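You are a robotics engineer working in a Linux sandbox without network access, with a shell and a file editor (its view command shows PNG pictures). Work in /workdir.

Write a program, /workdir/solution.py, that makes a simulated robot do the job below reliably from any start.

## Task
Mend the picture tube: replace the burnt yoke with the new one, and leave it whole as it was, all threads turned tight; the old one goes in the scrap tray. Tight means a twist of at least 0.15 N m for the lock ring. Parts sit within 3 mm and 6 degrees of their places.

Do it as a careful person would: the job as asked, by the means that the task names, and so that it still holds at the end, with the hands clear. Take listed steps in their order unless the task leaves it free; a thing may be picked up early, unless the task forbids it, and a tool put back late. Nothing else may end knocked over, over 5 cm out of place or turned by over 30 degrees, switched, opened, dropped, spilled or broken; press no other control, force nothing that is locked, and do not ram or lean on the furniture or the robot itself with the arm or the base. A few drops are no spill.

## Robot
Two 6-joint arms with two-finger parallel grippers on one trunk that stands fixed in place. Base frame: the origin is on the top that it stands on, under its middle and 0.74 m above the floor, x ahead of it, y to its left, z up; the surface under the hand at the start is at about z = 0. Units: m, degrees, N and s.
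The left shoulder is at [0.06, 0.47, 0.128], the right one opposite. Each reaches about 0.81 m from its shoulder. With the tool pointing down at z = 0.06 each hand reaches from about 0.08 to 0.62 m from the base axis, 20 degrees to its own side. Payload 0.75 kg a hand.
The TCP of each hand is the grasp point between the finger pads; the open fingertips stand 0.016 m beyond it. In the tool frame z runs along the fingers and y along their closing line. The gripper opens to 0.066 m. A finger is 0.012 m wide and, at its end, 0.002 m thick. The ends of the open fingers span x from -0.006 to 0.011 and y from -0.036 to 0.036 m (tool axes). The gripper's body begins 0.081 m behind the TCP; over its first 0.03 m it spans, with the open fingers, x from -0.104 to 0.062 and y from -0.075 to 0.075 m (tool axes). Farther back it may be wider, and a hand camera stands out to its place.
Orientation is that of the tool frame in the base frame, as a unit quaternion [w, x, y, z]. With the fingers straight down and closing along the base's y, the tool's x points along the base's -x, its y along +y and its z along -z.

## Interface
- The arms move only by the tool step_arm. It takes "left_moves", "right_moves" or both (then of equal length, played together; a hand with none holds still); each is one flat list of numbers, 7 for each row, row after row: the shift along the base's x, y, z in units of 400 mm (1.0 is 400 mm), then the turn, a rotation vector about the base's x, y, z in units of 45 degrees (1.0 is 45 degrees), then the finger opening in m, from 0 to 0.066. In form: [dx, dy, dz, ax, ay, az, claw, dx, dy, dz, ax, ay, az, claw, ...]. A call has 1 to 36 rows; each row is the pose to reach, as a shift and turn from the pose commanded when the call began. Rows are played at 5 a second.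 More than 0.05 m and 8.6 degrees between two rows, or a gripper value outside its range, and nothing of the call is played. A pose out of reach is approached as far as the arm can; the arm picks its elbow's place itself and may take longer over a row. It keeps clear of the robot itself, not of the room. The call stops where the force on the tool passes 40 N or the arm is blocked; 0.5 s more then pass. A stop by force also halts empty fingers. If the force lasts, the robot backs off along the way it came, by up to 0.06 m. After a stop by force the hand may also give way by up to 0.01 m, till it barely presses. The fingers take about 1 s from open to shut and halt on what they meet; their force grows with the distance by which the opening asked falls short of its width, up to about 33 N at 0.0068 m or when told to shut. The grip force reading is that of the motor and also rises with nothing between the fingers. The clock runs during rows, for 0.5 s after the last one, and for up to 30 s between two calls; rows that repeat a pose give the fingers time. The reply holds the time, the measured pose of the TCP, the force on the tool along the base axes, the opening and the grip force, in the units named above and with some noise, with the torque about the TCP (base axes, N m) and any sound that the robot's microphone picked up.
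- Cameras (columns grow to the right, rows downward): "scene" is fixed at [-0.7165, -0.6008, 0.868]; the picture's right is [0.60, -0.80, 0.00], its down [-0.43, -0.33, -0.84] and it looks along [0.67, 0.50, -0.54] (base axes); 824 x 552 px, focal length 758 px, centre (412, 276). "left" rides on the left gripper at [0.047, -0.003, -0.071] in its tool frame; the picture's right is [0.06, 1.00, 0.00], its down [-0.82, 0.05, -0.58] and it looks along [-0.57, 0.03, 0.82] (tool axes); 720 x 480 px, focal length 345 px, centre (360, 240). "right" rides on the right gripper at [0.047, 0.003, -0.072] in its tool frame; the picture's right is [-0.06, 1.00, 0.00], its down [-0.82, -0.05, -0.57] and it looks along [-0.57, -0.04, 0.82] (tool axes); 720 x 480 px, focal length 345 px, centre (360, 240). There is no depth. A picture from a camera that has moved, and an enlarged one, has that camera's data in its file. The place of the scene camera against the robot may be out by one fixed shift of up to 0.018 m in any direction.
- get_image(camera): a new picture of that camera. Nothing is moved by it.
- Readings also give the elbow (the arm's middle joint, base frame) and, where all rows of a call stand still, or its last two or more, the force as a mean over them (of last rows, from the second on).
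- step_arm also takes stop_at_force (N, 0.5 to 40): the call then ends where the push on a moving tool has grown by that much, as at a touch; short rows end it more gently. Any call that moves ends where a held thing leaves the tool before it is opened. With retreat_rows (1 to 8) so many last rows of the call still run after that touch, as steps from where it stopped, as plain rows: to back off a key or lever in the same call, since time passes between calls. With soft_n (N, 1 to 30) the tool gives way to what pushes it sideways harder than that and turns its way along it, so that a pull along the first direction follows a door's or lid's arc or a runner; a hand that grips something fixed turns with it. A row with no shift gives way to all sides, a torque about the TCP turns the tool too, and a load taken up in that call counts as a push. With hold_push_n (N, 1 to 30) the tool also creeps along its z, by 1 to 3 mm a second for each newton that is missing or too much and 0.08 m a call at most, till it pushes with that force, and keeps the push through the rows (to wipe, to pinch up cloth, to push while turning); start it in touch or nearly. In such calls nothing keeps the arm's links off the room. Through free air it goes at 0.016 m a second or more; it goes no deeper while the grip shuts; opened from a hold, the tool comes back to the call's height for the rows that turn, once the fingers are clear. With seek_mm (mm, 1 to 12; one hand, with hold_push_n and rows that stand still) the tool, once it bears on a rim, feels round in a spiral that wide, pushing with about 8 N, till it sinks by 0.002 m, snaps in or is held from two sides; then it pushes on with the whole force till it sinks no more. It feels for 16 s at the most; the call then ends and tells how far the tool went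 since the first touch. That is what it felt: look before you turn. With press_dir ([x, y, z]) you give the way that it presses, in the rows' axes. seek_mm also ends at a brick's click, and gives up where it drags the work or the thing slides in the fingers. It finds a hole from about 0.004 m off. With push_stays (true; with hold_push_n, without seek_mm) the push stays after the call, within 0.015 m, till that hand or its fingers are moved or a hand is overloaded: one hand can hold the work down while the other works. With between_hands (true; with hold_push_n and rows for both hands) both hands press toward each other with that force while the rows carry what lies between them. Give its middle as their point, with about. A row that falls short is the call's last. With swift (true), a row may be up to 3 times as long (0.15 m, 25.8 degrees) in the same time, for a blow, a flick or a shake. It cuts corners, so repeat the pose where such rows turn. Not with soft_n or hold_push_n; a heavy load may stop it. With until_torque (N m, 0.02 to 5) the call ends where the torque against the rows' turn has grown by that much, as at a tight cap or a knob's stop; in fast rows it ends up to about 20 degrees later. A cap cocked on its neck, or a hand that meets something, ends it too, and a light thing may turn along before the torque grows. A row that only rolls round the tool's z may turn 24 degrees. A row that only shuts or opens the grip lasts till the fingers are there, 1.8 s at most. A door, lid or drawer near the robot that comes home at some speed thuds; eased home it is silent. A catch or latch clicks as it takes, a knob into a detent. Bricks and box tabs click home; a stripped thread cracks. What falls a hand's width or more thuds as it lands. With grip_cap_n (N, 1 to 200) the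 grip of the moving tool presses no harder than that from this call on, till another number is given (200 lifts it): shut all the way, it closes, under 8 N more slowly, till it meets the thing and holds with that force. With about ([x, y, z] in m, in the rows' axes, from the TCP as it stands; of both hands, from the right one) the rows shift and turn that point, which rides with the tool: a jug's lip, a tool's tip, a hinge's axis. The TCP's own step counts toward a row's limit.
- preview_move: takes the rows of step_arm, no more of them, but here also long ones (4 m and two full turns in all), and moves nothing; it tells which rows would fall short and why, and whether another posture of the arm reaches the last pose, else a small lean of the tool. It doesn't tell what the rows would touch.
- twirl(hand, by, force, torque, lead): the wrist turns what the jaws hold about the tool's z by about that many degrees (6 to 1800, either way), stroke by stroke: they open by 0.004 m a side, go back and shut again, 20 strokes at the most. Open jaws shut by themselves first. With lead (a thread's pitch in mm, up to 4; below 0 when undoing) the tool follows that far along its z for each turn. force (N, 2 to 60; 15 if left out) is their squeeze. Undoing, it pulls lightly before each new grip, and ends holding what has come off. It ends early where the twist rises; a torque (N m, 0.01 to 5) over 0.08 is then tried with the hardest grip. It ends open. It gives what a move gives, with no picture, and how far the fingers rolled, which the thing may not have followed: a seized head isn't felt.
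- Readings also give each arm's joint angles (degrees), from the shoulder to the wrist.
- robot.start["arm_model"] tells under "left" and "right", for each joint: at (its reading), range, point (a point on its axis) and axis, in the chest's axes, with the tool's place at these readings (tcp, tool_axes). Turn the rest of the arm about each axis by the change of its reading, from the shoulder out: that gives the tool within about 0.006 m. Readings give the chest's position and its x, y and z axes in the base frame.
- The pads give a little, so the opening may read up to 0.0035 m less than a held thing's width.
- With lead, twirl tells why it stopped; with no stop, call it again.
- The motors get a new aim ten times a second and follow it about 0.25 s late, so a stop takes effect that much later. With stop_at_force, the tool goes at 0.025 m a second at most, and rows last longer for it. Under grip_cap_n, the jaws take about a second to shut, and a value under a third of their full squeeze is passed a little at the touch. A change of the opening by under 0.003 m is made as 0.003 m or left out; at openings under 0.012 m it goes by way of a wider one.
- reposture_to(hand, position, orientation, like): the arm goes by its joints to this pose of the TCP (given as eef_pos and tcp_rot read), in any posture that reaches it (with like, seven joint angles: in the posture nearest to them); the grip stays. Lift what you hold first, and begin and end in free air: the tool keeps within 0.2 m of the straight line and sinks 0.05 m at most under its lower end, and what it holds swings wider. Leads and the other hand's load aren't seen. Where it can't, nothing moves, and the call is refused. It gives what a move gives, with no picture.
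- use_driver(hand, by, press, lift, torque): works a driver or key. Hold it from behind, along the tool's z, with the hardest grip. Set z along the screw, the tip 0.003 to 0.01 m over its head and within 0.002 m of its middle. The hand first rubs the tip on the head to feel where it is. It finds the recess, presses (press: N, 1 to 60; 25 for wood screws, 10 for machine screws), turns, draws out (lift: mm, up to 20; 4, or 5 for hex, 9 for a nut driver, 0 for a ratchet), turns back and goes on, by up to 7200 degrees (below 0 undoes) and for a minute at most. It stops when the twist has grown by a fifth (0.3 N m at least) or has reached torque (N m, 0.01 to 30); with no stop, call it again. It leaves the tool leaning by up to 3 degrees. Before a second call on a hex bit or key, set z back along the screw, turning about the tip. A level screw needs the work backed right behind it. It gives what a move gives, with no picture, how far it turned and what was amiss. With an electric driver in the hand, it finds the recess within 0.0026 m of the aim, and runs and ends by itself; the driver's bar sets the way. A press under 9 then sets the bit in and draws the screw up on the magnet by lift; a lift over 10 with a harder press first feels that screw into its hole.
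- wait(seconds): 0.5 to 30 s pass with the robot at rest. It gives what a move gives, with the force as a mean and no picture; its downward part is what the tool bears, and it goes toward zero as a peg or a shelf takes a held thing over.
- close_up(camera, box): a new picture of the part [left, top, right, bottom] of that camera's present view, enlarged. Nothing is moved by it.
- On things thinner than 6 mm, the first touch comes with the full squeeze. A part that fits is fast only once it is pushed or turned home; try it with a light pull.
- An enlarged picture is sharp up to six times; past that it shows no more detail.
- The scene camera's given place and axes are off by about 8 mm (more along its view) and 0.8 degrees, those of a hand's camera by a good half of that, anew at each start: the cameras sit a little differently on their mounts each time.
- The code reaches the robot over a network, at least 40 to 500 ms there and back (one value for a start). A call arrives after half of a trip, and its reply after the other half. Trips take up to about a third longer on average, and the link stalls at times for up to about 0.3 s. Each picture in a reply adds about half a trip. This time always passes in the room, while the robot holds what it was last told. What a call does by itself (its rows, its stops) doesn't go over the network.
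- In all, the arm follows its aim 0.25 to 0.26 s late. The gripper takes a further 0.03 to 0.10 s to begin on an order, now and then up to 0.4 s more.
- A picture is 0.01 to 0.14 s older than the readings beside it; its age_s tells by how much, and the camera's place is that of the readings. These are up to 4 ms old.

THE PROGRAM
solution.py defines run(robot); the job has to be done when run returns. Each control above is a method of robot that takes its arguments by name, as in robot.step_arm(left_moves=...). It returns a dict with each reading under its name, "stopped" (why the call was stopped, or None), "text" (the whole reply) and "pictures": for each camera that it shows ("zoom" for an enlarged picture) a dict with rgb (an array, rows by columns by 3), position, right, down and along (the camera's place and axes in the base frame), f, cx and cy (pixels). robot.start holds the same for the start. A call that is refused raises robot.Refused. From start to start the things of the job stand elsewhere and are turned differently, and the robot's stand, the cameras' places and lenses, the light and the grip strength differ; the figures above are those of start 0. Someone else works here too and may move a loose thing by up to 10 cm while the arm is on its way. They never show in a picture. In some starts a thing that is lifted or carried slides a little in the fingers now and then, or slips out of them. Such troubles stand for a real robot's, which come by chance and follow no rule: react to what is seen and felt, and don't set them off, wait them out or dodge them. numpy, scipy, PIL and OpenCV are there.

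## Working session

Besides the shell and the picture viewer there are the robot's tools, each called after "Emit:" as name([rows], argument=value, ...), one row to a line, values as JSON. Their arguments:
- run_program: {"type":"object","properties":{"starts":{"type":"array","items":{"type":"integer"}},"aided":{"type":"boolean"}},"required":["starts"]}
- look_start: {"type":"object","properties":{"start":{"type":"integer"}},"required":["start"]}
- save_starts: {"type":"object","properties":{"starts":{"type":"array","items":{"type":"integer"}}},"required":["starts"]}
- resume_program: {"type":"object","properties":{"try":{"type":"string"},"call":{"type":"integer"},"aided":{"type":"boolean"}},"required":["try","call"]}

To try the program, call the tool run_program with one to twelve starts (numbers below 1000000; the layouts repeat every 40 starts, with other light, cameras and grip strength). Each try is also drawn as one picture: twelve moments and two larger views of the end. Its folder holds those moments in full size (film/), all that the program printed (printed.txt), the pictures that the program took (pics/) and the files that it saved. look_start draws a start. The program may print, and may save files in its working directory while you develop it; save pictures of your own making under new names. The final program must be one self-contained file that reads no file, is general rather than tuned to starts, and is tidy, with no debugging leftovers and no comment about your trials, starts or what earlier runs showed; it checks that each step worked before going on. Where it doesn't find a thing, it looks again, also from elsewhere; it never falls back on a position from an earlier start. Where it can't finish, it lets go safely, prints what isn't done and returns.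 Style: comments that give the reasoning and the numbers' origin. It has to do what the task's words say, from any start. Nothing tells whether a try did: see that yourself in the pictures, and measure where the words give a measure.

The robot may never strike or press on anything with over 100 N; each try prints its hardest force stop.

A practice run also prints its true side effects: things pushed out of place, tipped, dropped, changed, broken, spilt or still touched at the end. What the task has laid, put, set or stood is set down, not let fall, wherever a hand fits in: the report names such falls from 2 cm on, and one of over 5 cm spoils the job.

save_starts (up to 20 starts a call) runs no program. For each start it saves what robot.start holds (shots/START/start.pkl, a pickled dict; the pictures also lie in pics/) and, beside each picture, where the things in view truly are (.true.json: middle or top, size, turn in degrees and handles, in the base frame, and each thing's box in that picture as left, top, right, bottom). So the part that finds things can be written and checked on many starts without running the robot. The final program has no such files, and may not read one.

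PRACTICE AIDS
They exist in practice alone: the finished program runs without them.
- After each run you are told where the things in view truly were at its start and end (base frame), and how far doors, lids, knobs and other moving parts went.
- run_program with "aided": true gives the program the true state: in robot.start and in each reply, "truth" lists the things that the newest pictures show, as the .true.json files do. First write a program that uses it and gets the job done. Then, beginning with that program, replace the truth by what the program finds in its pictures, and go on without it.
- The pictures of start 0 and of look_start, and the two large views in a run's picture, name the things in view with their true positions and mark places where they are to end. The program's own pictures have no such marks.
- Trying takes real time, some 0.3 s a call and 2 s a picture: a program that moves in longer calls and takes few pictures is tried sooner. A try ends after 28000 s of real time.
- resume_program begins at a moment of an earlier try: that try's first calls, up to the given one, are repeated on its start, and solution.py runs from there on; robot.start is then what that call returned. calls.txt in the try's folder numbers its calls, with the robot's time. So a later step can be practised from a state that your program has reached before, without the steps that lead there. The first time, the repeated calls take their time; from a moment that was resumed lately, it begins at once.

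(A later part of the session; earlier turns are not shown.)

View /workdir/my/a.png

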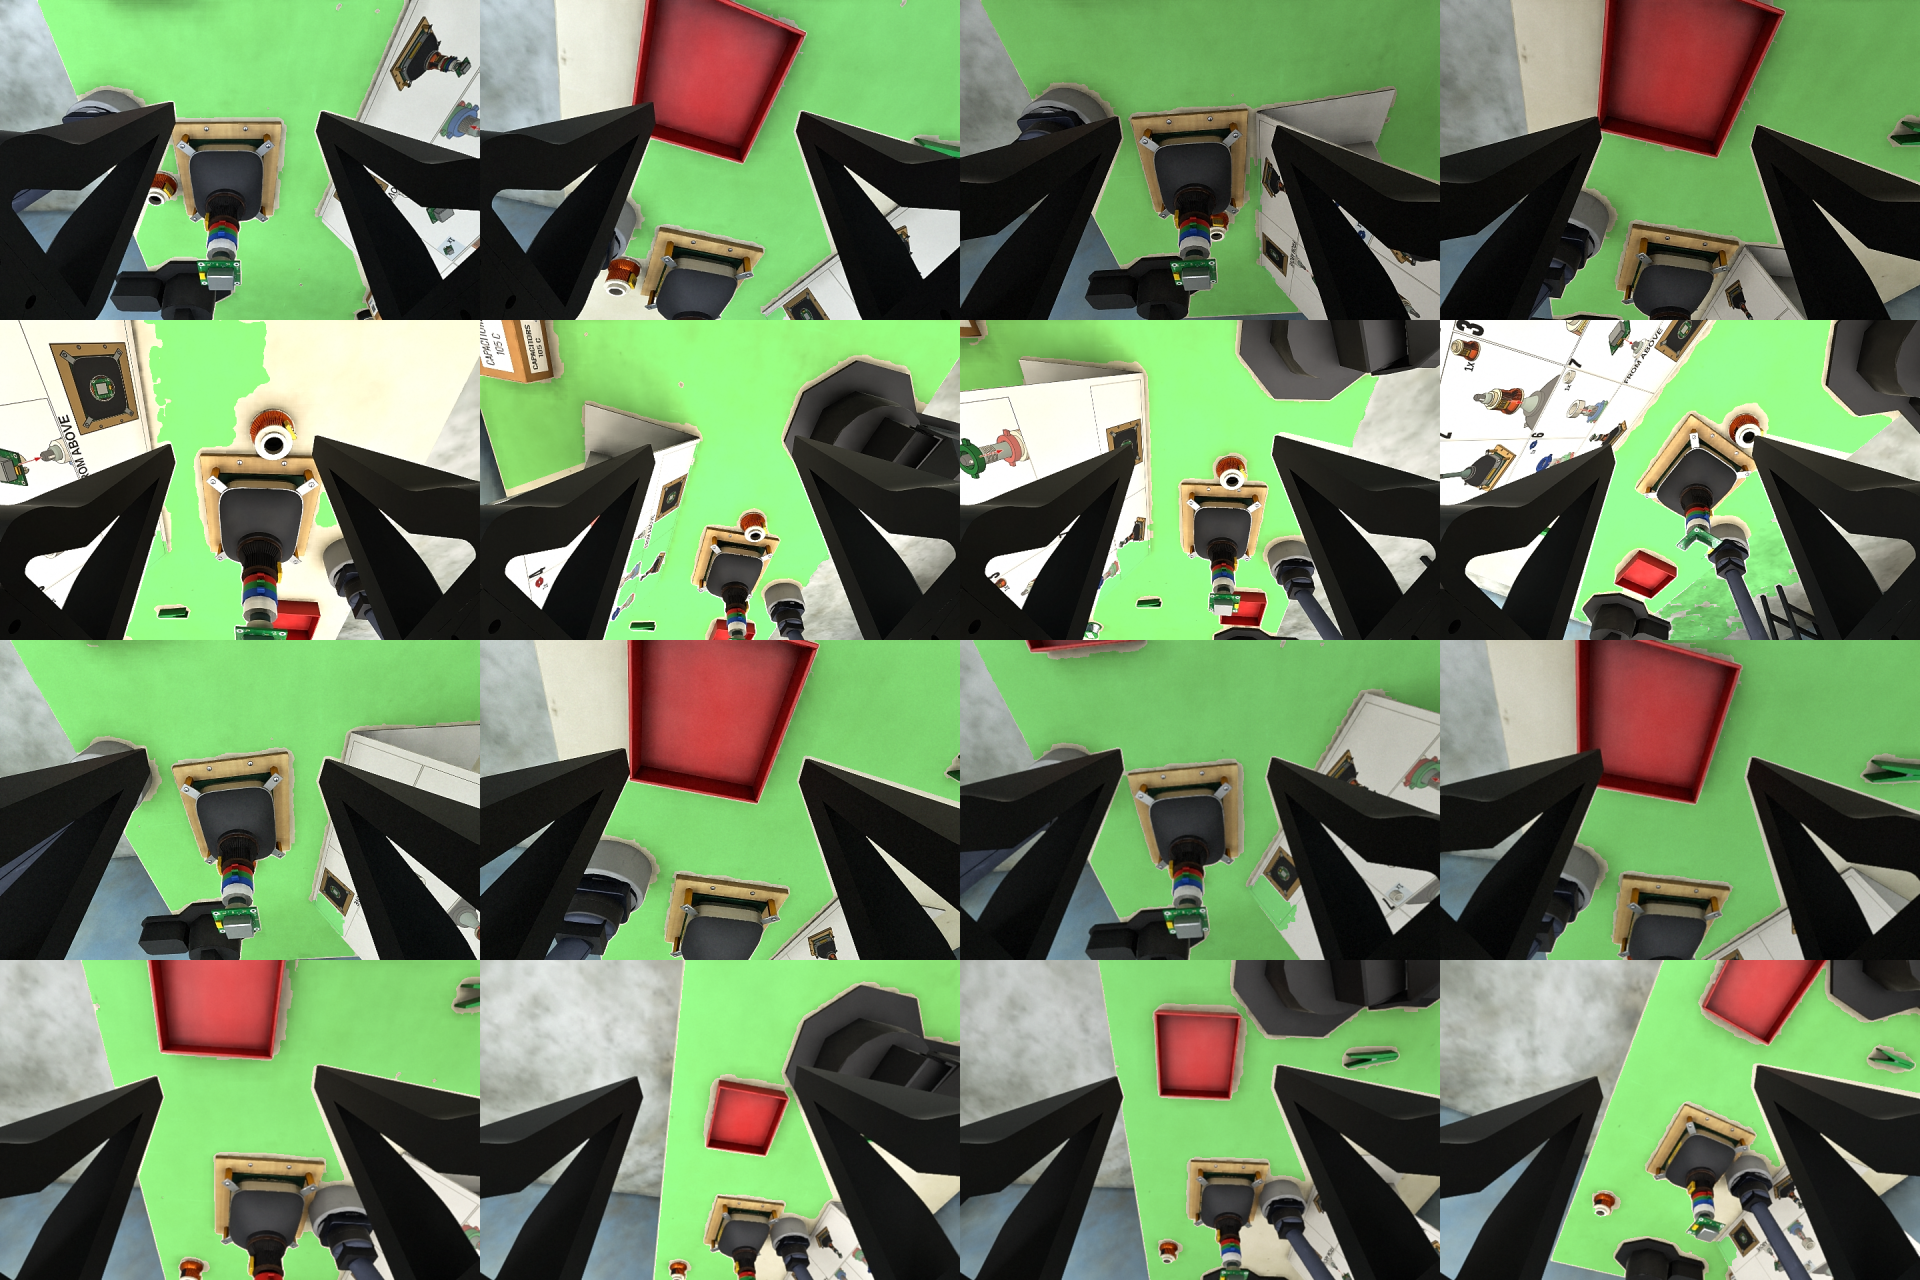

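```bash
cd /workdir; ls; ls src my runs; wc -l src/*; cat src/p1_geom.py src/p2_parts.py
```

```text
my
pics
runs
shots
solution.py
src
start0
my:
a.png
b.png
ba.py
ba0.py
ba1.py
crop.py
e1.py
e2.py
e3.py
e4.py
e5.py
f1.py
f2.py
f3.py
f4.py
fing.py
fing2.py
fing3.py
last.sh
lib0.py
lib1.py
mont.py
nb.py
res0.py
sheet0.png
sheet1.png
sheet2.png
sheet3.png
sv1.pkl
sv1.py
sv2.py
sv3.py
sv4.pkl
sv4.py
vis.py

runs:
002_start1
004_start15
005_start24
006_start0
007_start0
008_start0
009_start0
010_start0
011_start0
012_start0
013_start0
014_start1
014_start15
014_start2
014_start22
014_start3
014_start4
015_start4
016_start4

src:
dev.py
p1_geom.py
p2_parts.py
p3_vis.py
p4_arm.py
x1.py
x2.py
   26 src/dev.py
   85 src/p1_geom.py
   58 src/p2_parts.py
  227 src/p3_vis.py
  194 src/p4_arm.py
   51 src/x1.py
   22 src/x2.py
  663 total
import cv2
import numpy as np
from scipy.optimize import least_squares
from scipy.spatial.transform import Rotation

MM = 0.001
inv, norm = np.linalg.inv, np.linalg.norm


class Trouble(Exception):
    """The job cannot go on."""


# ---------------------------------------------------------------- geometry

def turn(vector_deg):
    return Rotation.from_rotvec(vector_deg, degrees=True).as_matrix()


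def turn_of(R):
    return Rotation.from_matrix(R).as_rotvec(degrees=True)


def frame(p=(0, 0, 0), R=np.eye(3)):
    T = np.eye(4)
    T[:3, :3], T[:3, 3] = R, p
    return T


def upright(p=(0, 0, 0), yaw=0):
    return frame(p, turn([0, 0, yaw]))


def raised(T, mm):
    return frame([0, 0, mm * MM]) @ T


def about(point, R):
    return frame(point - R @ point, R)


def apply(T, points):
    return np.asarray(points) @ T[:3, :3].T + T[:3, 3]


def yaw_of(T):
    return np.degrees(np.arctan2(T[1, 0] - T[0, 1], T[0, 0] + T[1, 1]))


def tilt_of(T):
    return np.degrees(np.arccos(np.clip(T[2, 2], -1, 1)))


def wrap(deg, period=360):
    return (deg + period / 2) % period - period / 2


def gap(A, B):
    """Shift (m) and turn (degrees) that lead from pose B to pose A."""
    return np.r_[A[:3, 3] - B[:3, 3], turn_of(A[:3, :3] @ B[:3, :3].T)]


def disc(radius, z, sides=48):
    a = np.arange(sides) * 2 * np.pi / sides
    return np.column_stack([radius * np.cos(a), radius * np.sin(a), np.full(sides, z)]) * MM


def drum(radius, z0, z1, top_radius=None, sides=48):
    return np.vstack([disc(radius, z0, sides), disc(top_radius or radius, z1, sides)])


def box(x0, x1, y0, y1, z0, z1):
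    return np.array([[x, y, z] for x in (x0, x1) for y in (y0, y1) for z in (z0, z1)]) * MM


def screen_outline(a, b, power, z):
    """A superellipse, the shape of the tube's rim."""
    unit = disc(1, 0, 64)[:, :2] / MM
    unit /= np.sum(np.abs(unit) ** power, axis=1, keepdims=True) ** (1 / power)
    return np.column_stack([unit * [a, b], np.full(len(unit), z)]) * MM


def placed(model, T):
    return [(apply(T, points), tone) for points, tone in model]


# ---------------------------------------------------------------- the things

# A model is a list of convex solids from the bottom up, each with the tone that sets it off from what is
# behind it (None: it only hides things). Sizes are in mm, measured in pictures. Every part has its foot
# at z = 0 and sits on the tube unturned, the tabs along x and the yellow terminals toward -y.

class Part:
    def __init__(self, name, model, seat, symmetry, cues, grip=None, marks=()):
        self.name, self.model, self.symmetry = name, model, symmetry
        self.seat = seat      # height of its foot on the tube
        self.cues = cues      # (tone, circle on the part, circle beside it), each circle as (radius, height)
        self.marks = marks    # the solids that tell how it is turned
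        self.grip = grip      # (height of the fingertips, width there, headings of the hand; None: any)
        points = np.vstack([p for p, _ in model]) / MM
        self.height, self.radius = points[:, 2].max(), norm(points[:, :2], axis=1).max()


def magnet_ring(colour, seat):
    model = [(box(17, 24.8, -3.6, 3.6, 2.4, 5.5), colour), (box(-24.8, -17, -3.6, 3.6, 2.4, 5.5), colour),
             (drum(18.9, 0, 8), colour)]
    return Part(colour + ' ring', model, seat, 180, [(colour, (15, 8), (29, 4))], (3.5, 37, (0, 180)), marks=(0, 1))


TERMINAL = (box(-9.8, 9.8, -25.2, -20.4, 20, 35), 'yellow')
COLLAR_GRIP = (39.5, 30, None)
BURNT_YOKE = Part('burnt yoke', [(drum(28, 0, 5), 'dark'), TERMINAL, (drum(21.5, 35.2, 38), 'dark'), (disc(15, 44), None)],
                  85, 360, [('dark', (17, 38), (42, 10))], COLLAR_GRIP)
NEW_YOKE = Part('new yoke', [(drum(27.6, 5, 33, 16), 'copper'), TERMINAL, (drum(21.5, 35.2, 38), 'light'),
                             (disc(15, 44), 'bright'), (disc(10.85, 44), 'black')],
                85, 360, [('black', (6, 44), (15, 44)), ('copper', (24, 8), (38, 0))], COLLAR_GRIP, marks=(1,))
RINGS = [magnet_ring('red', 129), magnet_ring('green', 137), magnet_ring('blue', 145)]
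LOCK_RING = Part('lock ring', [(drum(17.5, 0, 12, sides=12), 'white grey')], 153, 30,
                 [('grey', (14, 12), (27, 6))], (4.5, 33.5, range(15, 360, 30)))
BOARD = Part('neck board', [(drum(13, 0, 11), None), (box(-23, 23, -23, 23, 11.4, 13), 'green'),
                            (box(-5.8, 5.8, -21.9, -16.3, 13, 16.2), 'yellow'), (box(-13, 13, -11, 15, 23.9, 24), 'light')],
             174, 360, [('green', (20, 13), (37, 13)), ('green', (20, 13), (6, 24))], (15, 27, (90, 270)), marks=(2,))
TRAY = Part('scrap tray', [(box(-60, 60, -55, 55, 0, 30), 'red')], None, 180, [('red', (45, 15), (95, 15))])
TRAY_FLOOR = 4

STAND = ([(box(-100, 100, -85.2, 85.2, 0, 10), 'wood')]
         + [(apply(upright([75 * x * MM, 61 * y * MM, 0], 45 * x * y), box(-12, 12, -7, 7, 10, 40)), None)
            for x in (-1, 1) for y in (-1, 1)]
         + [(np.vstack([screen_outline(71.25, 56.2, 5.26, 42), disc(30, 85)]), 'dark')])
NECK_TOP = 184


def neck_above(z):
    """The glass from this height up, with the pin base and its key."""
    return [(np.vstack([drum(10.4, z, 169.6), disc(8, 174)]), None),
            (np.vstack([drum(6.85, 174, 181.7), disc(4.5, NECK_TOP)]), 'black'),
            (box(-1.8, 1.8, -8.5, -6, 174, 180.6), 'white')]


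def tube_model(parts):
    model = STAND + [solid for part in parts for solid in placed(part.model, raised(np.eye(4), part.seat))]
    return model if BOARD in parts else model + neck_above(max([85] + [p.seat + p.height for p in parts]))
```

```bash
cd /workdir; cat src/p3_vis.py
```

```text
# ---------------------------------------------------------------- seeing

# How much a colour is of a tone, from the logarithms of red, green and blue, so that the light's
# strength drops out. Each is scaled to grow by about 1 across a clear edge of that tone.
TONES = {
    'red': lambda r, g, b: (r - np.maximum(g, b)) / 0.4,
    'green': lambda r, g, b: (g - np.maximum(r, b)) / 0.2,
    'blue': lambda r, g, b: (b - np.maximum(r, g)) / 0.3,
    'yellow': lambda r, g, b: (np.minimum(r, g) - b + g / 2) / 0.5,
    'copper': lambda r, g, b: (r - g) / 0.3,
    'wood': lambda r, g, b: (r - b) / 0.15,
    'grey': lambda r, g, b: (b - r) / 0.08,
    'white': lambda r, g, b: np.minimum(np.minimum(r, g), b) / 0.25,
    'bright': lambda r, g, b: (r + g + b) / 3 / 0.1,
    'light': lambda r, g, b: (r + g + b) / 3 / 0.3,
    'dark': lambda r, g, b: -(r + g + b) / 3 / 0.4,
    'black': lambda r, g, b: -(r + g + b) / 3 / 0.6,
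}


def contrast(inner, outer, tones):
    """From 0 to 1, how much more the inner colours than the outer ones are of (any one of) these tones."""
    inner, outer = (np.moveaxis(np.log(rgb + 10), -1, 0) for rgb in (inner, outer))
    return np.clip(np.max([TONES[tone](*inner) - TONES[tone](*outer) for tone in tones.split()], axis=0), 0, 1)


class View:
    """A picture, the pose of its camera, and the solids (fingers, a held part) that hide some of it."""

    def __init__(self, picture, pose, cover=()):
        self.rgb = cv2.GaussianBlur(picture['rgb'].astype(np.float32), (0, 0), 0.8)
        self.pose, self.cover = pose, list(cover)
        self.f = picture['f']
        self.centre = np.array([picture['cx'], picture['cy']]) - 0.5
        self.size = np.array(self.rgb.shape[1::-1])

    def project(self, points, pose=None):
        pose = self.pose if pose is None else pose
        q = (np.asarray(points) - pose[:3, 3]) @ pose[:3, :3]
        return self.f * q[..., :2] / np.maximum(q[..., 2:], 0.005) + self.centre

    def on_level(self, pixel, z):
        ray = self.pose[:3, :3] @ np.r_[(pixel - self.centre) / self.f, 1]
        return self.pose[:3, 3] + ray * (z - self.pose[2, 3]) / min(ray[2], -0.01)

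    def inside(self, pixels):
        return np.all((pixels > 4) & (pixels < self.size - 5), axis=-1)

    def pick(self, image, pixels):
        ij = np.clip(np.round(pixels), 0, self.size - 1).astype(int)
        return image[ij[..., 1], ij[..., 0]]

    def silhouette(self, solids, margin=0, mask=None):
        mask = np.zeros(self.size[::-1], np.uint8) if mask is None else mask
        for points in solids:
            hull = cv2.convexHull(np.round(np.clip(self.project(points), -5000, 5000)).astype(np.int32))
            cv2.fillConvexPoly(mask, hull, 1)
            if margin:
                cv2.polylines(mask, [hull], True, 1, 2 * margin + 1)
        return mask


def outline(view, model, T):
    """Points on the visible outlines of a model's solids: (solid's number, model points, normals in the picture)."""
    hidden = view.silhouette(view.cover, 2)
    solids = placed(model, T)
    for k in reversed(range(len(model))):
        points, tone = model[k]
        if tone:
            pixels = view.project(solids[k][0])
            a = cv2.convexHull(pixels.astype(np.float32), returnPoints=False)[:, 0]
            b = np.roll(a, -1)
            side = pixels[b] - pixels[a]
            length = norm(side, axis=1) + 1e-9
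            ends = np.cumsum(length)
            along = np.arange(1, ends[-1], np.clip(ends[-1] / 60, 2, 6))
            e = np.searchsorted(ends, along)
            share = 1 - (ends[e] - along) / length[e]
            P = points[a[e]] + (points[b[e]] - points[a[e]]) * share[:, None]
            N = np.column_stack([side[e, 1], -side[e, 0]]) / length[e, None]
            at = view.project(apply(T, P))
            # There is no edge where a solid lies in front of another of its own tone.
            alike = view.silhouette([p for p, t in solids[:k] if t == tone])
            seen = view.inside(at) & (view.pick(hidden, at) == 0) & (view.pick(alike, at + 1.5 * N) == 0)
            if seen.any():
                yield k, P[seen], N[seen]
        view.silhouette([solids[k][0]], 2, hidden)


def find_edges(view, pixels, normals, tone, reach):
    """Along each normal, the nearest clear edge that has the tone on its inner side: (offsets, clearness)."""
    s = np.arange(-np.ceil(reach) - 3, np.ceil(reach) + 4)
    grid = (pixels[:, None] + normals[:, None] * s[:, None]).astype(np.float32)
    rgb = cv2.remap(view.rgb, grid[..., 0], grid[..., 1], cv2.INTER_LINEAR, borderMode=cv2.BORDER_REPLICATE)
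    slope = norm(rgb[:, 2:] - rgb[:, :-2], axis=2) / 2
    mid = slope[:, 1:-1]
    clear = (mid >= slope[:, :-2]) * (mid >= slope[:, 2:]) * mid / (mid + 3)
    clear *= contrast(rgb[:, :-4], rgb[:, 4:], tone)
    best = np.argmax(clear * np.exp(-0.5 * (s[2:-2] / (1.2 * reach)) ** 2), axis=1)
    rows = np.arange(len(best))
    before, top, after = (slope[rows, best + k] for k in range(3))
    between = np.clip(0.5 * (before - after) / np.minimum(before - 2 * top + after, -1e-6), -0.5, 0.5)
    return s[2:-2][best] + between, clear[rows, best]


class Match:
    """A model fitted to a view's edges, starting at pose T, which is trusted to sd_mm and sd_deg.

    The search narrows through the given reaches (pixels). The result is the pose, and the outline
    points that found their edge.
    """

    def __init__(self, view, model, T, sd_mm, sd_deg, reaches=(10, 6, 4, 2.5), pivot=None):
        self.view, self.pose, self.share, self.hits = view, T, 0.0, np.zeros(len(model), int)
        self.tried = np.zeros(len(model), int)
        prior = 1 / np.r_[np.broadcast_to(sd_mm, 3) * MM, np.broadcast_to(sd_deg, 3)] ** 2
        pivot = T[:3, 3] if pivot is None else pivot
        x = np.zeros(6)

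        def moved(x):
            return frame(x[:3]) @ about(pivot, turn(x[3:])) @ T

        for reach in reaches:
            found = []
            for k, P, N in outline(view, model, moved(x)):
                at = view.project(apply(moved(x), P))
                offset, clear = find_edges(view, at, N, model[k][1], reach)
                found.append((np.full(len(P), k), P, N, at + N * offset[:, None], clear))
            if not found:
                return
            solid, self.points, self.normals, self.edges, clear = map(np.concatenate, zip(*found))
            for scale in (reach / 2, reach / 3, reach / 4):
                r = self.misses(moved(x))
                J = np.column_stack([(self.misses(moved(x + d)) - r) / 1e-5 for d in np.eye(6) * 1e-5])
                w = clear * (clear > 0.2) / (1 + (r / scale) ** 2) ** 2 / max(2.0, scale) ** 2
                x -= np.linalg.solve(J.T @ (J * w[:, None]) + np.diag(prior), J.T @ (w * r) + prior * x)
        self.pose = moved(x)
        good = (np.abs(self.misses(self.pose)) < 1.5) & (clear > 0.3)
        self.points, self.normals, self.edges = self.points[good], self.normals[good], self.edges[good]
        self.share = good.mean()
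        self.tried = np.bincount(solid, minlength=len(model))
        self.hits = np.bincount(solid[good], minlength=len(model))

    def misses(self, T, camera=None):
        return np.sum((self.view.project(apply(T, self.points), camera) - self.edges) * self.normals, axis=1)


def level(T):
    return upright(T[:3, 3], yaw_of(T))


def narrowing(view, T, mm):
    """Reaches for a Match that may begin this far off."""
    first = max(4, mm * MM * view.f / norm(T[:3, 3] - view.pose[:3, 3]))
    return np.geomspace(first, 2.5, int(np.log(first / 2.5) / 0.45) + 2)


def convincing(match, part):
    marks = list(part.marks)
    return (match.share > 0.6 and match.hits.sum() > 20
            and (not marks or match.hits[marks].sum() >= max(5, 0.55 * match.tried[marks].sum())))


def match_standing(view, part, T, mm=6):
    """Fit a part that stands upright near pose T; if it is not turned as T says, try every turn."""
    def fit(T):
        return Match(view, part.model, T, (mm, mm, 2), (0.7, 0.7, 10), narrowing(view, T, mm))

    match = fit(T)
    if not (convincing(match, part) and match.share > 0.8):
        # Steps of 20 degrees move a tab or terminal by no more than the search reaches.
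        match = max((fit(T @ upright(yaw=yaw)) for yaw in np.arange(0, part.symmetry, min(20, part.symmetry / 3))),
                    key=lambda match: (convincing(match, part), match.hits.sum() * match.share))
    return match if convincing(match, part) else None


def likely_places(view, part, z, around, radius):
    """Where a part may stand with its foot at height z, by its colours alone: the best few places."""
    steps = np.arange(-radius, radius, max(3, part.radius / 8) * MM)
    grid = np.stack(np.meshgrid(around[0] + steps, around[1] + steps, z), axis=-1)[:, :, 0]
    hidden = view.silhouette(view.cover, 2)
    score = 0
    for tone, inner, outer in part.cues:
        a, b = (view.project(grid[:, :, None] + disc(*circle, 12)) for circle in (inner, outer))
        seen = view.inside(a) & view.inside(b) & (view.pick(hidden, a) == 0) & (view.pick(hidden, b) == 0)
        hits = contrast(view.pick(view.rgb, a), view.pick(view.rgb, b), tone) * seen
        score = score + hits.sum(axis=-1) / np.maximum(seen.sum(axis=-1), 9) / len(part.cues)
    score = cv2.GaussianBlur(score, (0, 0), 1)
    places = []
    while len(places) < 4 and score.max() > 0.4:
        places.append(grid[np.unravel_index(score.argmax(), score.shape)])
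        score[norm(grid - places[-1], axis=-1) < part.radius * MM] = 0
    return places


def search(view, part, around, radius, z=0.0):
    """Matches of a part that stands upright within a radius of a place, the best first."""
    matches = [match_standing(view, part, frame(p)) for p in likely_places(view, part, z, around, radius)]
    return sorted(filter(None, matches), key=lambda match: -match.share)


def bare_table(view, samples):
    """Mask of the pixels that show bare table: smooth stretches of its colour that hold one of the sample points."""
    logs = np.log(cv2.GaussianBlur(view.rgb, (0, 0), 1.2) + 10)
    slope = norm(np.concatenate(np.gradient(logs, axis=(0, 1)), axis=2), axis=2)
    # Shadows fade by under 2 % a pixel; outlines, print and the table's edge are steeper.
    smooth = (slope < 0.035) & (view.silhouette(view.cover, 2) == 0) & (view.rgb.min(axis=2) > 50)
    pixels = view.project(samples)
    pixels = pixels[view.inside(pixels) & view.pick(smooth, pixels)]
    if len(pixels) < 5:
        return np.zeros_like(smooth)

    def stretches(mask):
        _, labels = cv2.connectedComponents(cv2.erode(mask.astype(np.uint8), np.ones((3, 3))), connectivity=4)
        counts = np.bincount(view.pick(labels, pixels), minlength=labels.max() + 1)
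        return (counts >= 3)[labels] & (labels > 0)

    # The table is warmer in colour than the floor and the leaflet, but not where the picture is burnt out.
    warmth = logs[..., :2].mean(axis=2) - logs[..., 2]
    glare = np.clip((view.rgb.max(axis=2) - 235) / 15, 0, 1)
    plain = stretches(smooth) & (glare == 0)
    if plain.sum() > 500:
        off = warmth - np.percentile(warmth[plain], 65)
        smooth &= (off < 0.08) & (off > -0.075 - 0.2 * glare)
    return cv2.dilate(stretches(smooth).astype(np.uint8), np.ones((5, 5))) > 0
```

```bash
cd /workdir; cat src/p4_arm.py src/dev.py src/x2.py; cat my/nb.py
```

```text
# ---------------------------------------------------------------- the arms

DOWN = frame(R=np.diag([-1.0, 1.0, -1.0]))  # the tool with its fingers straight down
TIPS = 16 * MM                              # the fingertips stand this far beyond the TCP
WIDE_OPEN = 0.066
JOINTS = [0, 1, 3, 4, 5, 6]                 # the third of the seven listed joints does not move

# A finger, in mm from its inner face in the tool frame: the tip that stands out in the hand's picture,
# the part that adjoins it, and a generous hull of the whole.
FINGER_TIP = [[8.15, 0, 15.8], [8.15, 1.5, 15.8], [-1.8, 0, 15.8], [14.2, 15.1, -14.55], [-12.6, 2.9, -14.55]]
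FINGER_ROOT = [[14.2, 15.1, -14.55], [-12.6, 2.9, -14.55], [12.2, 13, -11.5], [-11.6, 2.9, -11.5],
               [-12.6, 2.9, -25], [14.2, 15.1, -25]]
FINGER = [[8.2, 0, 16], [8.2, 2, 16], [-1.8, 0, 16], [17, 22, -30], [-22, 4, -45], [20, 3, -30],
          [20, 40, -50], [-20, 30, -50]]


def both_fingers(shape, opening):
    return [(np.array(shape) * MM + [0, opening / 2, 0]) * [1, side, 1] for side in (-1, 1)]


def pose_of_camera(picture):
    axes = np.column_stack([picture['right'], picture['down'], picture['along']])
    return frame(picture['position'], Rotation.from_matrix(axes).as_matrix())


class Arm:
    """One arm. Poses given to it and told by it are true ones: the readings corrected by `calibrate`."""

    def __init__(self, robot, side):
        self.robot, self.side = robot, side
        model = robot.start['arm_model'][side]
        chest = frame(robot.start['chest position'], np.transpose(robot.start['chest axes']))
        self.points = apply(chest, np.array(model['point'])[JOINTS])
        axes = np.array(model['axis'])[JOINTS] @ chest[:3, :3].T
        self.axes = axes / norm(axes, axis=1, keepdims=True)
        self.zero = np.array(model['at'])[JOINTS]
        self.limits = np.array(model['range'])[JOINTS].T
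        self.tool = chest @ frame(model['tcp'], Rotation.from_matrix(np.transpose(model['tool_axes'])).as_matrix())
        self.shoulder = self.points[1]
        self.offsets, self.shift = np.zeros(6), np.zeros(3)
        # Friction keeps a joint this many degrees behind its aim, when it has moved up or down.
        # These are first guesses; `go` learns them anew all the time.
        self.lag_up = np.array([0.15, 0.4, 0.6, -0.1, -0.2, 0.35])
        self.lag_down = np.array([-0.15, -1.2, -0.4, -0.4, -0.9, -0.2])
        self.read(robot.start)
        self.aim = self.tcp
        self.claw = WIDE_OPEN
        self.home = self.joints
        self.mount = inv(self.tcp) @ pose_of_camera(robot.start['pictures'][side])

    def read(self, reply):
        w, x, y, z = reply[self.side + '_tcp_rot']
        self.tcp = frame(reply[self.side + '_eef_pos'], Rotation.from_quat([x, y, z, w]).as_matrix())
        # The pose is read more finely than the joint angles are.
        self.joints = np.array(reply[self.side + '_joint angles'])[JOINTS]
        self.joints = self.inverse(self.tcp, self.joints, steps=2)
        self.force = np.array(reply[self.side + '_force'])
        self.torque = np.array(reply[self.side + '_torque'])
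        self.opening = reply[self.side + '_gripper_width']
        self.stopped, self.text = reply['stopped'], reply['text']

    def forward(self, joints):
        """The tool's pose as the readings have it, and its change per degree of each joint."""
        T, axes, points = np.eye(4), [], []
        for point, axis, R in zip(self.points, self.axes, turn(self.axes * (joints - self.zero)[:, None])):
            axes.append(T[:3, :3] @ axis)
            points.append(apply(T, point))
            T = T @ about(point, R)
        T = T @ self.tool
        return T, np.hstack([np.radians(np.cross(axes, T[:3, 3] - points)), axes]).T

    def inverse(self, T, joints, steps=25):
        for _ in range(steps):
            now, J = self.forward(joints)
            step = np.linalg.lstsq(J, gap(T, now), rcond=1e-5)[0]
            joints = joints + step / max(1, np.abs(step[:5]).max() / 15)
            if np.abs(step).max() < 1e-3:
                break
        return joints

    def pose_at(self, joints):
        return frame(self.shift) @ self.forward(joints + self.offsets)[0]

    @property
    def pose(self):
        return self.pose_at(self.joints)

    def posture(self, T):
        """The joint readings for a true pose, or None if it is out of reach or within 4 degrees of a joint's end."""
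        joints = self.inverse(frame(-self.shift) @ T, self.joints + self.offsets) - self.offsets
        joints[5] = wrap(joints[5])
        within = np.all((joints > self.limits[0] + 4) & (joints < self.limits[1] - 4))
        return joints if within and norm(gap(T, self.pose_at(joints))) < 1e-3 else None

    def play(self, aims, **options):
        """Send commanded poses as rows, as many calls as it takes, until done or stopped."""
        for first in range(0, len(aims), 36):
            rows = [np.r_[gap(T, self.aim) / [0.4, 0.4, 0.4, 45, 45, 45], self.claw] for T in aims[first:first + 36]]
            self.read(self.robot.step_arm(**{self.side + '_moves': np.ravel(rows).tolist()}, **options))
            if self.stopped:
                self.aim = self.tcp  # a stop makes the measured pose the commanded one
                return
            self.aim = aims[first + len(rows) - 1]

    def follow(self, postures, learn=True, **options):
        """Lead the joints through these postures, each aimed ahead by what friction holds it back."""
        lag = self.inverse(self.aim, self.joints) - self.joints
        aims, way, mark = [], np.zeros(6), self.joints
        for joints in postures:
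            moving = np.abs(joints - mark) > 0.04
            way = np.where(moving, np.sign(joints - mark), way)
            mark = np.where(moving, joints, mark)
            lag = np.select([way > 0, way < 0], [self.lag_up, self.lag_down], lag)
            aims.append(self.forward(joints + lag)[0])
        self.play(aims + aims[-1:], **options)
        if learn and not self.stopped:
            seen = postures[-1] + lag - self.joints
            self.lag_up = np.where(way > 0, np.clip(seen, -0.8, 2), self.lag_up)
            self.lag_down = np.where(way < 0, np.clip(seen, -2.5, 0.8), self.lag_down)

    def line(self, T, step_mm=15, **options):
        """Move in a straight line, by step_mm a row."""
        start = self.pose
        way = gap(T, start)
        rows = int(max(norm(way[:3]) / (step_mm * MM), norm(way[3:]) / min(5, step_mm))) + 1
        postures, joints = [], self.joints + self.offsets
        for share in np.arange(1, rows + 1) / rows:
            between = frame(start[:3, 3] + share * way[:3] - self.shift, turn(share * way[3:]) @ start[:3, :3])
            joints = self.inverse(between, joints)
            postures.append(joints - self.offsets)
        self.follow(postures, **options)

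    def swing(self, goal):
        """Move through free air, evenly in the joints, so that the wrist never runs into its end."""
        path = self.joints + np.linspace(0, 1, 11)[:, None] * (goal - self.joints)
        poses = [self.forward(joints)[0] for joints in path]
        steps = np.array([gap(B, A) for A, B in zip(poses, poses[1:])])
        # 22 mm and 6 degrees a row leave room for the lag within step_arm's limits of 50 mm and 8.6 degrees.
        rows = int(10 * max(norm(steps[:, :3], axis=1).max() / 0.022, norm(steps[:, 3:], axis=1).max() / 6)) + 1
        self.follow(self.joints + np.arange(1, rows + 1)[:, None] / rows * (goal - self.joints))

    def settle(self, T, within_mm=0.6, tries=5):
        """Correct the last millimetres, in free air. Tells whether the tool is then close."""
        for _ in range(tries):
            miss = gap(T, self.pose)
            if norm(miss[:3]) < within_mm * MM and norm(miss[3:]) < within_mm:
                break
            self.line(T, 3)
        return norm(gap(T, self.pose)[:3]) < (within_mm + 1.5) * MM

    def grip(self, opening):
        self.claw = float(opening)
        self.play([self.aim] * 3)

    def look(self):
        picture = self.robot.get_image(camera=self.side)['pictures'][self.side]
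        return View(picture, self.pose @ self.mount, [apply(self.pose, f) for f in both_fingers(FINGER, self.opening)])

    def find_fingers(self, view):
        """Correct the camera's place on the hand, which is some millimetres out, by the fingers' outlines."""
        tool = view.pose @ inv(self.mount)
        model = [(p, 'dark') for p in both_fingers(FINGER_TIP, self.opening)]
        model += [(p, None) for p in both_fingers(FINGER_ROOT, self.opening)]
        cover, view.cover = view.cover, []
        best = max((Match(view, model, tool @ frame(np.array([x, y, 0]) * MM), 5, 0.4, (25, 15, 8, 4, 2.5))
                    for x in (-7, 0, 7) for y in (-6, 0, 6)), key=lambda match: match.hits.sum())
        view.cover = cover
        if best.share > 0.85:
            self.mount = inv(best.pose) @ view.pose
        return best.share > 0.85

    def calibrate(self, sightings, tube, tube_is_known):
        """Find the joints' offsets from matches of the tube, which stands upright on the table (z = 0).

        Returns the tube's pose, which is found along with them unless the other arm has told it.
        """
        # What is to be expected: joint offsets (degrees), a shift (m), a turn of the camera about the
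        # fingertips (degrees), and the error of the tube's place (m) and turn (degrees).
        spread = np.r_[1.5, 0.6, 0.6, 3, 3, 3, [6 * MM] * 3, [0.3] * 3, np.array([0.05, 0.05, 10]) * (not tube_is_known)]
        mount = self.mount

        def adopt(x):
            self.offsets, self.shift, wobble, (dx, dy, yaw) = np.split(x * spread, [6, 9, 12])
            self.mount = about(np.array([0, 0, TIPS]), turn(wobble)) @ mount
            return upright([tube[0, 3] + dx, tube[1, 3] + dy, 0], yaw_of(tube) + yaw)

        def misses(x):
            T = adopt(x)
            return np.concatenate([match.misses(T, self.pose_at(joints) @ self.mount) / 2
                                   for joints, match in sightings] + [x])

        return adopt(least_squares(misses, np.zeros(len(spread)), loss='soft_l1').x)


# ---- development wrapper
import pickle,time
np.set_printoptions(precision=2,suppress=True,linewidth=220)
LOG=open('log.txt','w'); PICS=[]; CALLS=[0]
def log(*x): print('[%d]'%CALLS[0],*x,file=LOG,flush=True)
def mmdeg(g): return np.r_[g[:3]*1e3,g[3:]].round(1)
class Spy:
    def __init__(s,robot): s.r=robot; s.start=robot.start; s.Refused=robot.Refused; s.truth=robot.start.get('truth')
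    def __getattr__(s,name):
        def f(**kw):
            CALLS[0]+=1
            r=getattr(s.r,name)(**kw)
            if r.get('truth'): s.truth=r['truth']
            extra=[l for l in r['text'].split('\n') if l.strip() and not l.startswith(('left','right','chest','t:'))]
            if name not in('get_image','close_up') and extra: log('   >>',name,' | '.join(extra)[:300])
            return r
        return f
_look=Arm.look
def look(self,tag=''):
    v=_look(self); 
    PICS.append(dict(call=CALLS[0],tag=tag,side=self.side,pose=v.pose,tool=self.pose,cover=v.cover,f=v.f,opening=self.opening,truth=self.robot.truth,joints=self.joints)); return v
Arm.look=look
def tr(robot,name): 
    t=[t for t in robot.truth or [] if t['name']==name]
    return t[0] if t else None
def hand(p,yaw): return upright(p,yaw)@DOWN
def main(robot):
    a=Arm(robot,'right'); c=np.array([.17,-.1,0]); rng=np.random.default_rng(1)
    def spins():
        T0=a.pose
        for k in range(5):
            A=a.aim; a.play([A@upright(yaw=d) for d in (20,40,60,60)]); g=gap(a.pose@upright(yaw=-60*(k+1)),T0); log('spin',mmdeg(g),a.torque,'aim-tcp',mmdeg(gap(a.aim,a.tcp)))
    T=hand([.17,-.11,.27],220); a.swing(a.posture(T))
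    x,y,z,w=Rotation.from_matrix(T[:3,:3]).as_quat()
    a.read(robot.reposture_to(hand='right',position=T[:3,3].tolist(),orientation=[w,x,y,z])); a.aim=T; log('repost',mmdeg(gap(T,a.tcp)))
    spins()
    A=a.aim; a.play([A@upright(yaw=-d) for d in range(20,301,20)],until_torque=0.02); log(a.stopped)
    a.swing(a.posture(T)); spins()
    for i in range(6):
        T=hand(c+[0,-.01,.25]+rng.uniform(-1,1,3)*.008,90+rng.uniform(-20,20)); g=a.posture(T); a.swing(g)
        for k in range(4):
            q0=a.joints; a.line(T,3); log(i,'want',(g-q0),'did',a.joints-q0,'lag',a.inverse(a.aim,a.joints)-a.joints,mmdeg(gap(T,a.pose)))
            if k==1:
                q0=a.joints; a.read(robot.wait(seconds=1)); log('  creep',a.joints-q0)
def run(robot):
    try: main(Spy(robot))
    finally: pickle.dump(PICS,open('L.pkl','wb'))
import pickle,glob,os,sys,time
exec(open('/workdir/src/p1_geom.py').read()); exec(open('/workdir/src/p2_parts.py').read()); exec(open('/workdir/src/p3_vis.py').read()); exec(open('/workdir/src/p4_arm.py').read())
np.set_printoptions(precision=2,suppress=True,linewidth=220)
def load(run):
    L=pickle.load(open(run+'/L.pkl','rb')); F=[f for f in sorted(glob.glob(run+'/pics/*.png'),key=lambda f:int(os.path.basename(f).split('_')[0])) if f.endswith(('left.png','right.png')) and not os.path.basename(f).startswith('000')]
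    assert len(F)>=len(L),(len(F),len(L))
    for l,f in zip(L,F):
        l['file']=f
    return L
def view_of(l):
    raw=cv2.imread(l['file'])[...,::-1]; v=View(dict(rgb=raw,f=l['f'],cx=360,cy=240),l['pose'],l['cover']); v.raw=raw; return v
def oldview(l):
    v=View(l['pic'],pose_of_camera(l['pic'])@l.get('shift',np.eye(4))); v.raw=l['pic']['rgb']
    if 'T' in l: v.cover=[apply(l['T'],f) for f in both_fingers(FINGER,l['w'])]
    return v
def truth(l,name):
    t=[t for t in l['truth'] or [] if t['name']==name]
    return upright([*t[0]['centre'][:2],t[0]['foot_top_z'][0]],t[0]['yaw']) if t else None
def draw(v,model,T,pad=12,W=600,H=450,focus=None):
    p=v.project(np.vstack([x[0] for x in placed(focus or model,T)])); lo=np.clip(p.min(0)-pad,0,v.size-2).astype(int); hi=np.clip(p.max(0)+pad,lo+2,v.size).astype(int)
    s=min(W/(hi[0]-lo[0]),H/(hi[1]-lo[1]),6)
    im=cv2.resize(np.ascontiguousarray(v.raw[lo[1]:hi[1],lo[0]:hi[0]]),None,fx=s,fy=s,interpolation=cv2.INTER_CUBIC)
    for k,P,N in outline(v,model,T):
        at=v.project(apply(T,P)); off,c=find_edges(v,at,N,model[k][1],2.5*(v.f/345)**.7)
        for (x,y),g in zip((at-lo+.5)*s-.5,(np.abs(off)<1.5*(v.f/345)**.7)&(c>.3)): cv2.circle(im,(int(x*8),int(y*8)),9,(0,255,255) if g else (255,0,255),-1,cv2.LINE_AA,3)
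    c=np.zeros((H,W,3),np.uint8); im=im[:H,:W]; c[:im.shape[0],:im.shape[1]]=im; return c
def tile(ims,out,cols=3):
    ims=list(ims)
    while len(ims)%cols: ims.append(np.zeros_like(ims[0]))
    cv2.imwrite(out,np.vstack([np.hstack(ims[i:i+cols]) for i in range(0,len(ims),cols)])[...,::-1])
def bundle(items,D,free,iters=2,reach=3):
    """items: dict(view,model,T,sd=(mm,deg))"""
    for it in range(iters):
        obs=[]
        for I in items:
            v=I['view']; m=I['model'](D); O=[]; T=I['T']
            for k,(pts,tone) in enumerate(m): pass
            for k,P,N in outline(v,m,T):
                at=v.project(apply(T,P)); off,c=find_edges(v,at,N,m[k][1],reach*(v.f/345)**.7); g=c>.33
                if not g.any(): continue
                # express P as a blend of the two hull points it lies between
                V=m[k][0]; h=cv2.convexHull(v.project(apply(T,V)).astype(np.float32),returnPoints=False)[:,0]; b=np.roll(h,-1); d=V[b]-V[h]
                t=np.clip(np.einsum('ijk,jk->ij',P[:,None]-V[h],d)/(np.sum(d*d,1)+1e-18),0,1); e=np.argmin(norm(V[h]+t[...,None]*d-P[:,None],axis=2),1)
                O.append((k,h[e][g],b[e][g],t[np.arange(len(e)),e][g],(at+N*off[:,None])[g],N[g]))
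            obs.append(O)
        x0=np.array([D[k] for k in free],float); nf=len(free)
        def pose(I,y): T=I['T']; return frame(T[:3,3]+y[:3]*MM,turn(y[3:])@T[:3,:3])
        def res(z):
            d={**D,**dict(zip(free,z))}; R=[]
            for I,O,y in zip(items,obs,z[nf:].reshape(-1,6)):
                m=I['model'](d); T=pose(I,y)
                R+=[np.sum((I['view'].project(apply(T,m[k][0][a]+(m[k][0][b]-m[k][0][a])*t[:,None]))-E)*N,1)/(I['view'].f/345)**.5 for k,a,b,t,E,N in O]
                R.append(mm(gap(T,I.setdefault('T0',I['T'])))/np.r_[np.broadcast_to(I['sd'][0],3),np.broadcast_to(I['sd'][1],3)])
            return np.concatenate(R+[(z[:nf]-x0)/3])
        f=least_squares(res,np.r_[x0,np.zeros(6*len(items))],loss='cauchy',f_scale=0.8,max_nfev=12)
        D={**D,**dict(zip(free,f.x))}; se=np.sqrt(np.diag(inv(f.jac.T@f.jac)))*.5
        for I,y in zip(items,f.x[nf:].reshape(-1,6)): I['T']=pose(I,y)
    print('med %.2f'%np.median(np.abs(f.fun)),', '.join('%s=%.2f(%.2f)'%(k,D[k],s) for k,s in zip(free,se)))
    return D
def mm(g): return np.r_[g[:3]*1e3,g[3:]]
def up(m,z): return [(p+[0,0,z*MM],t) for p,t in m]
```

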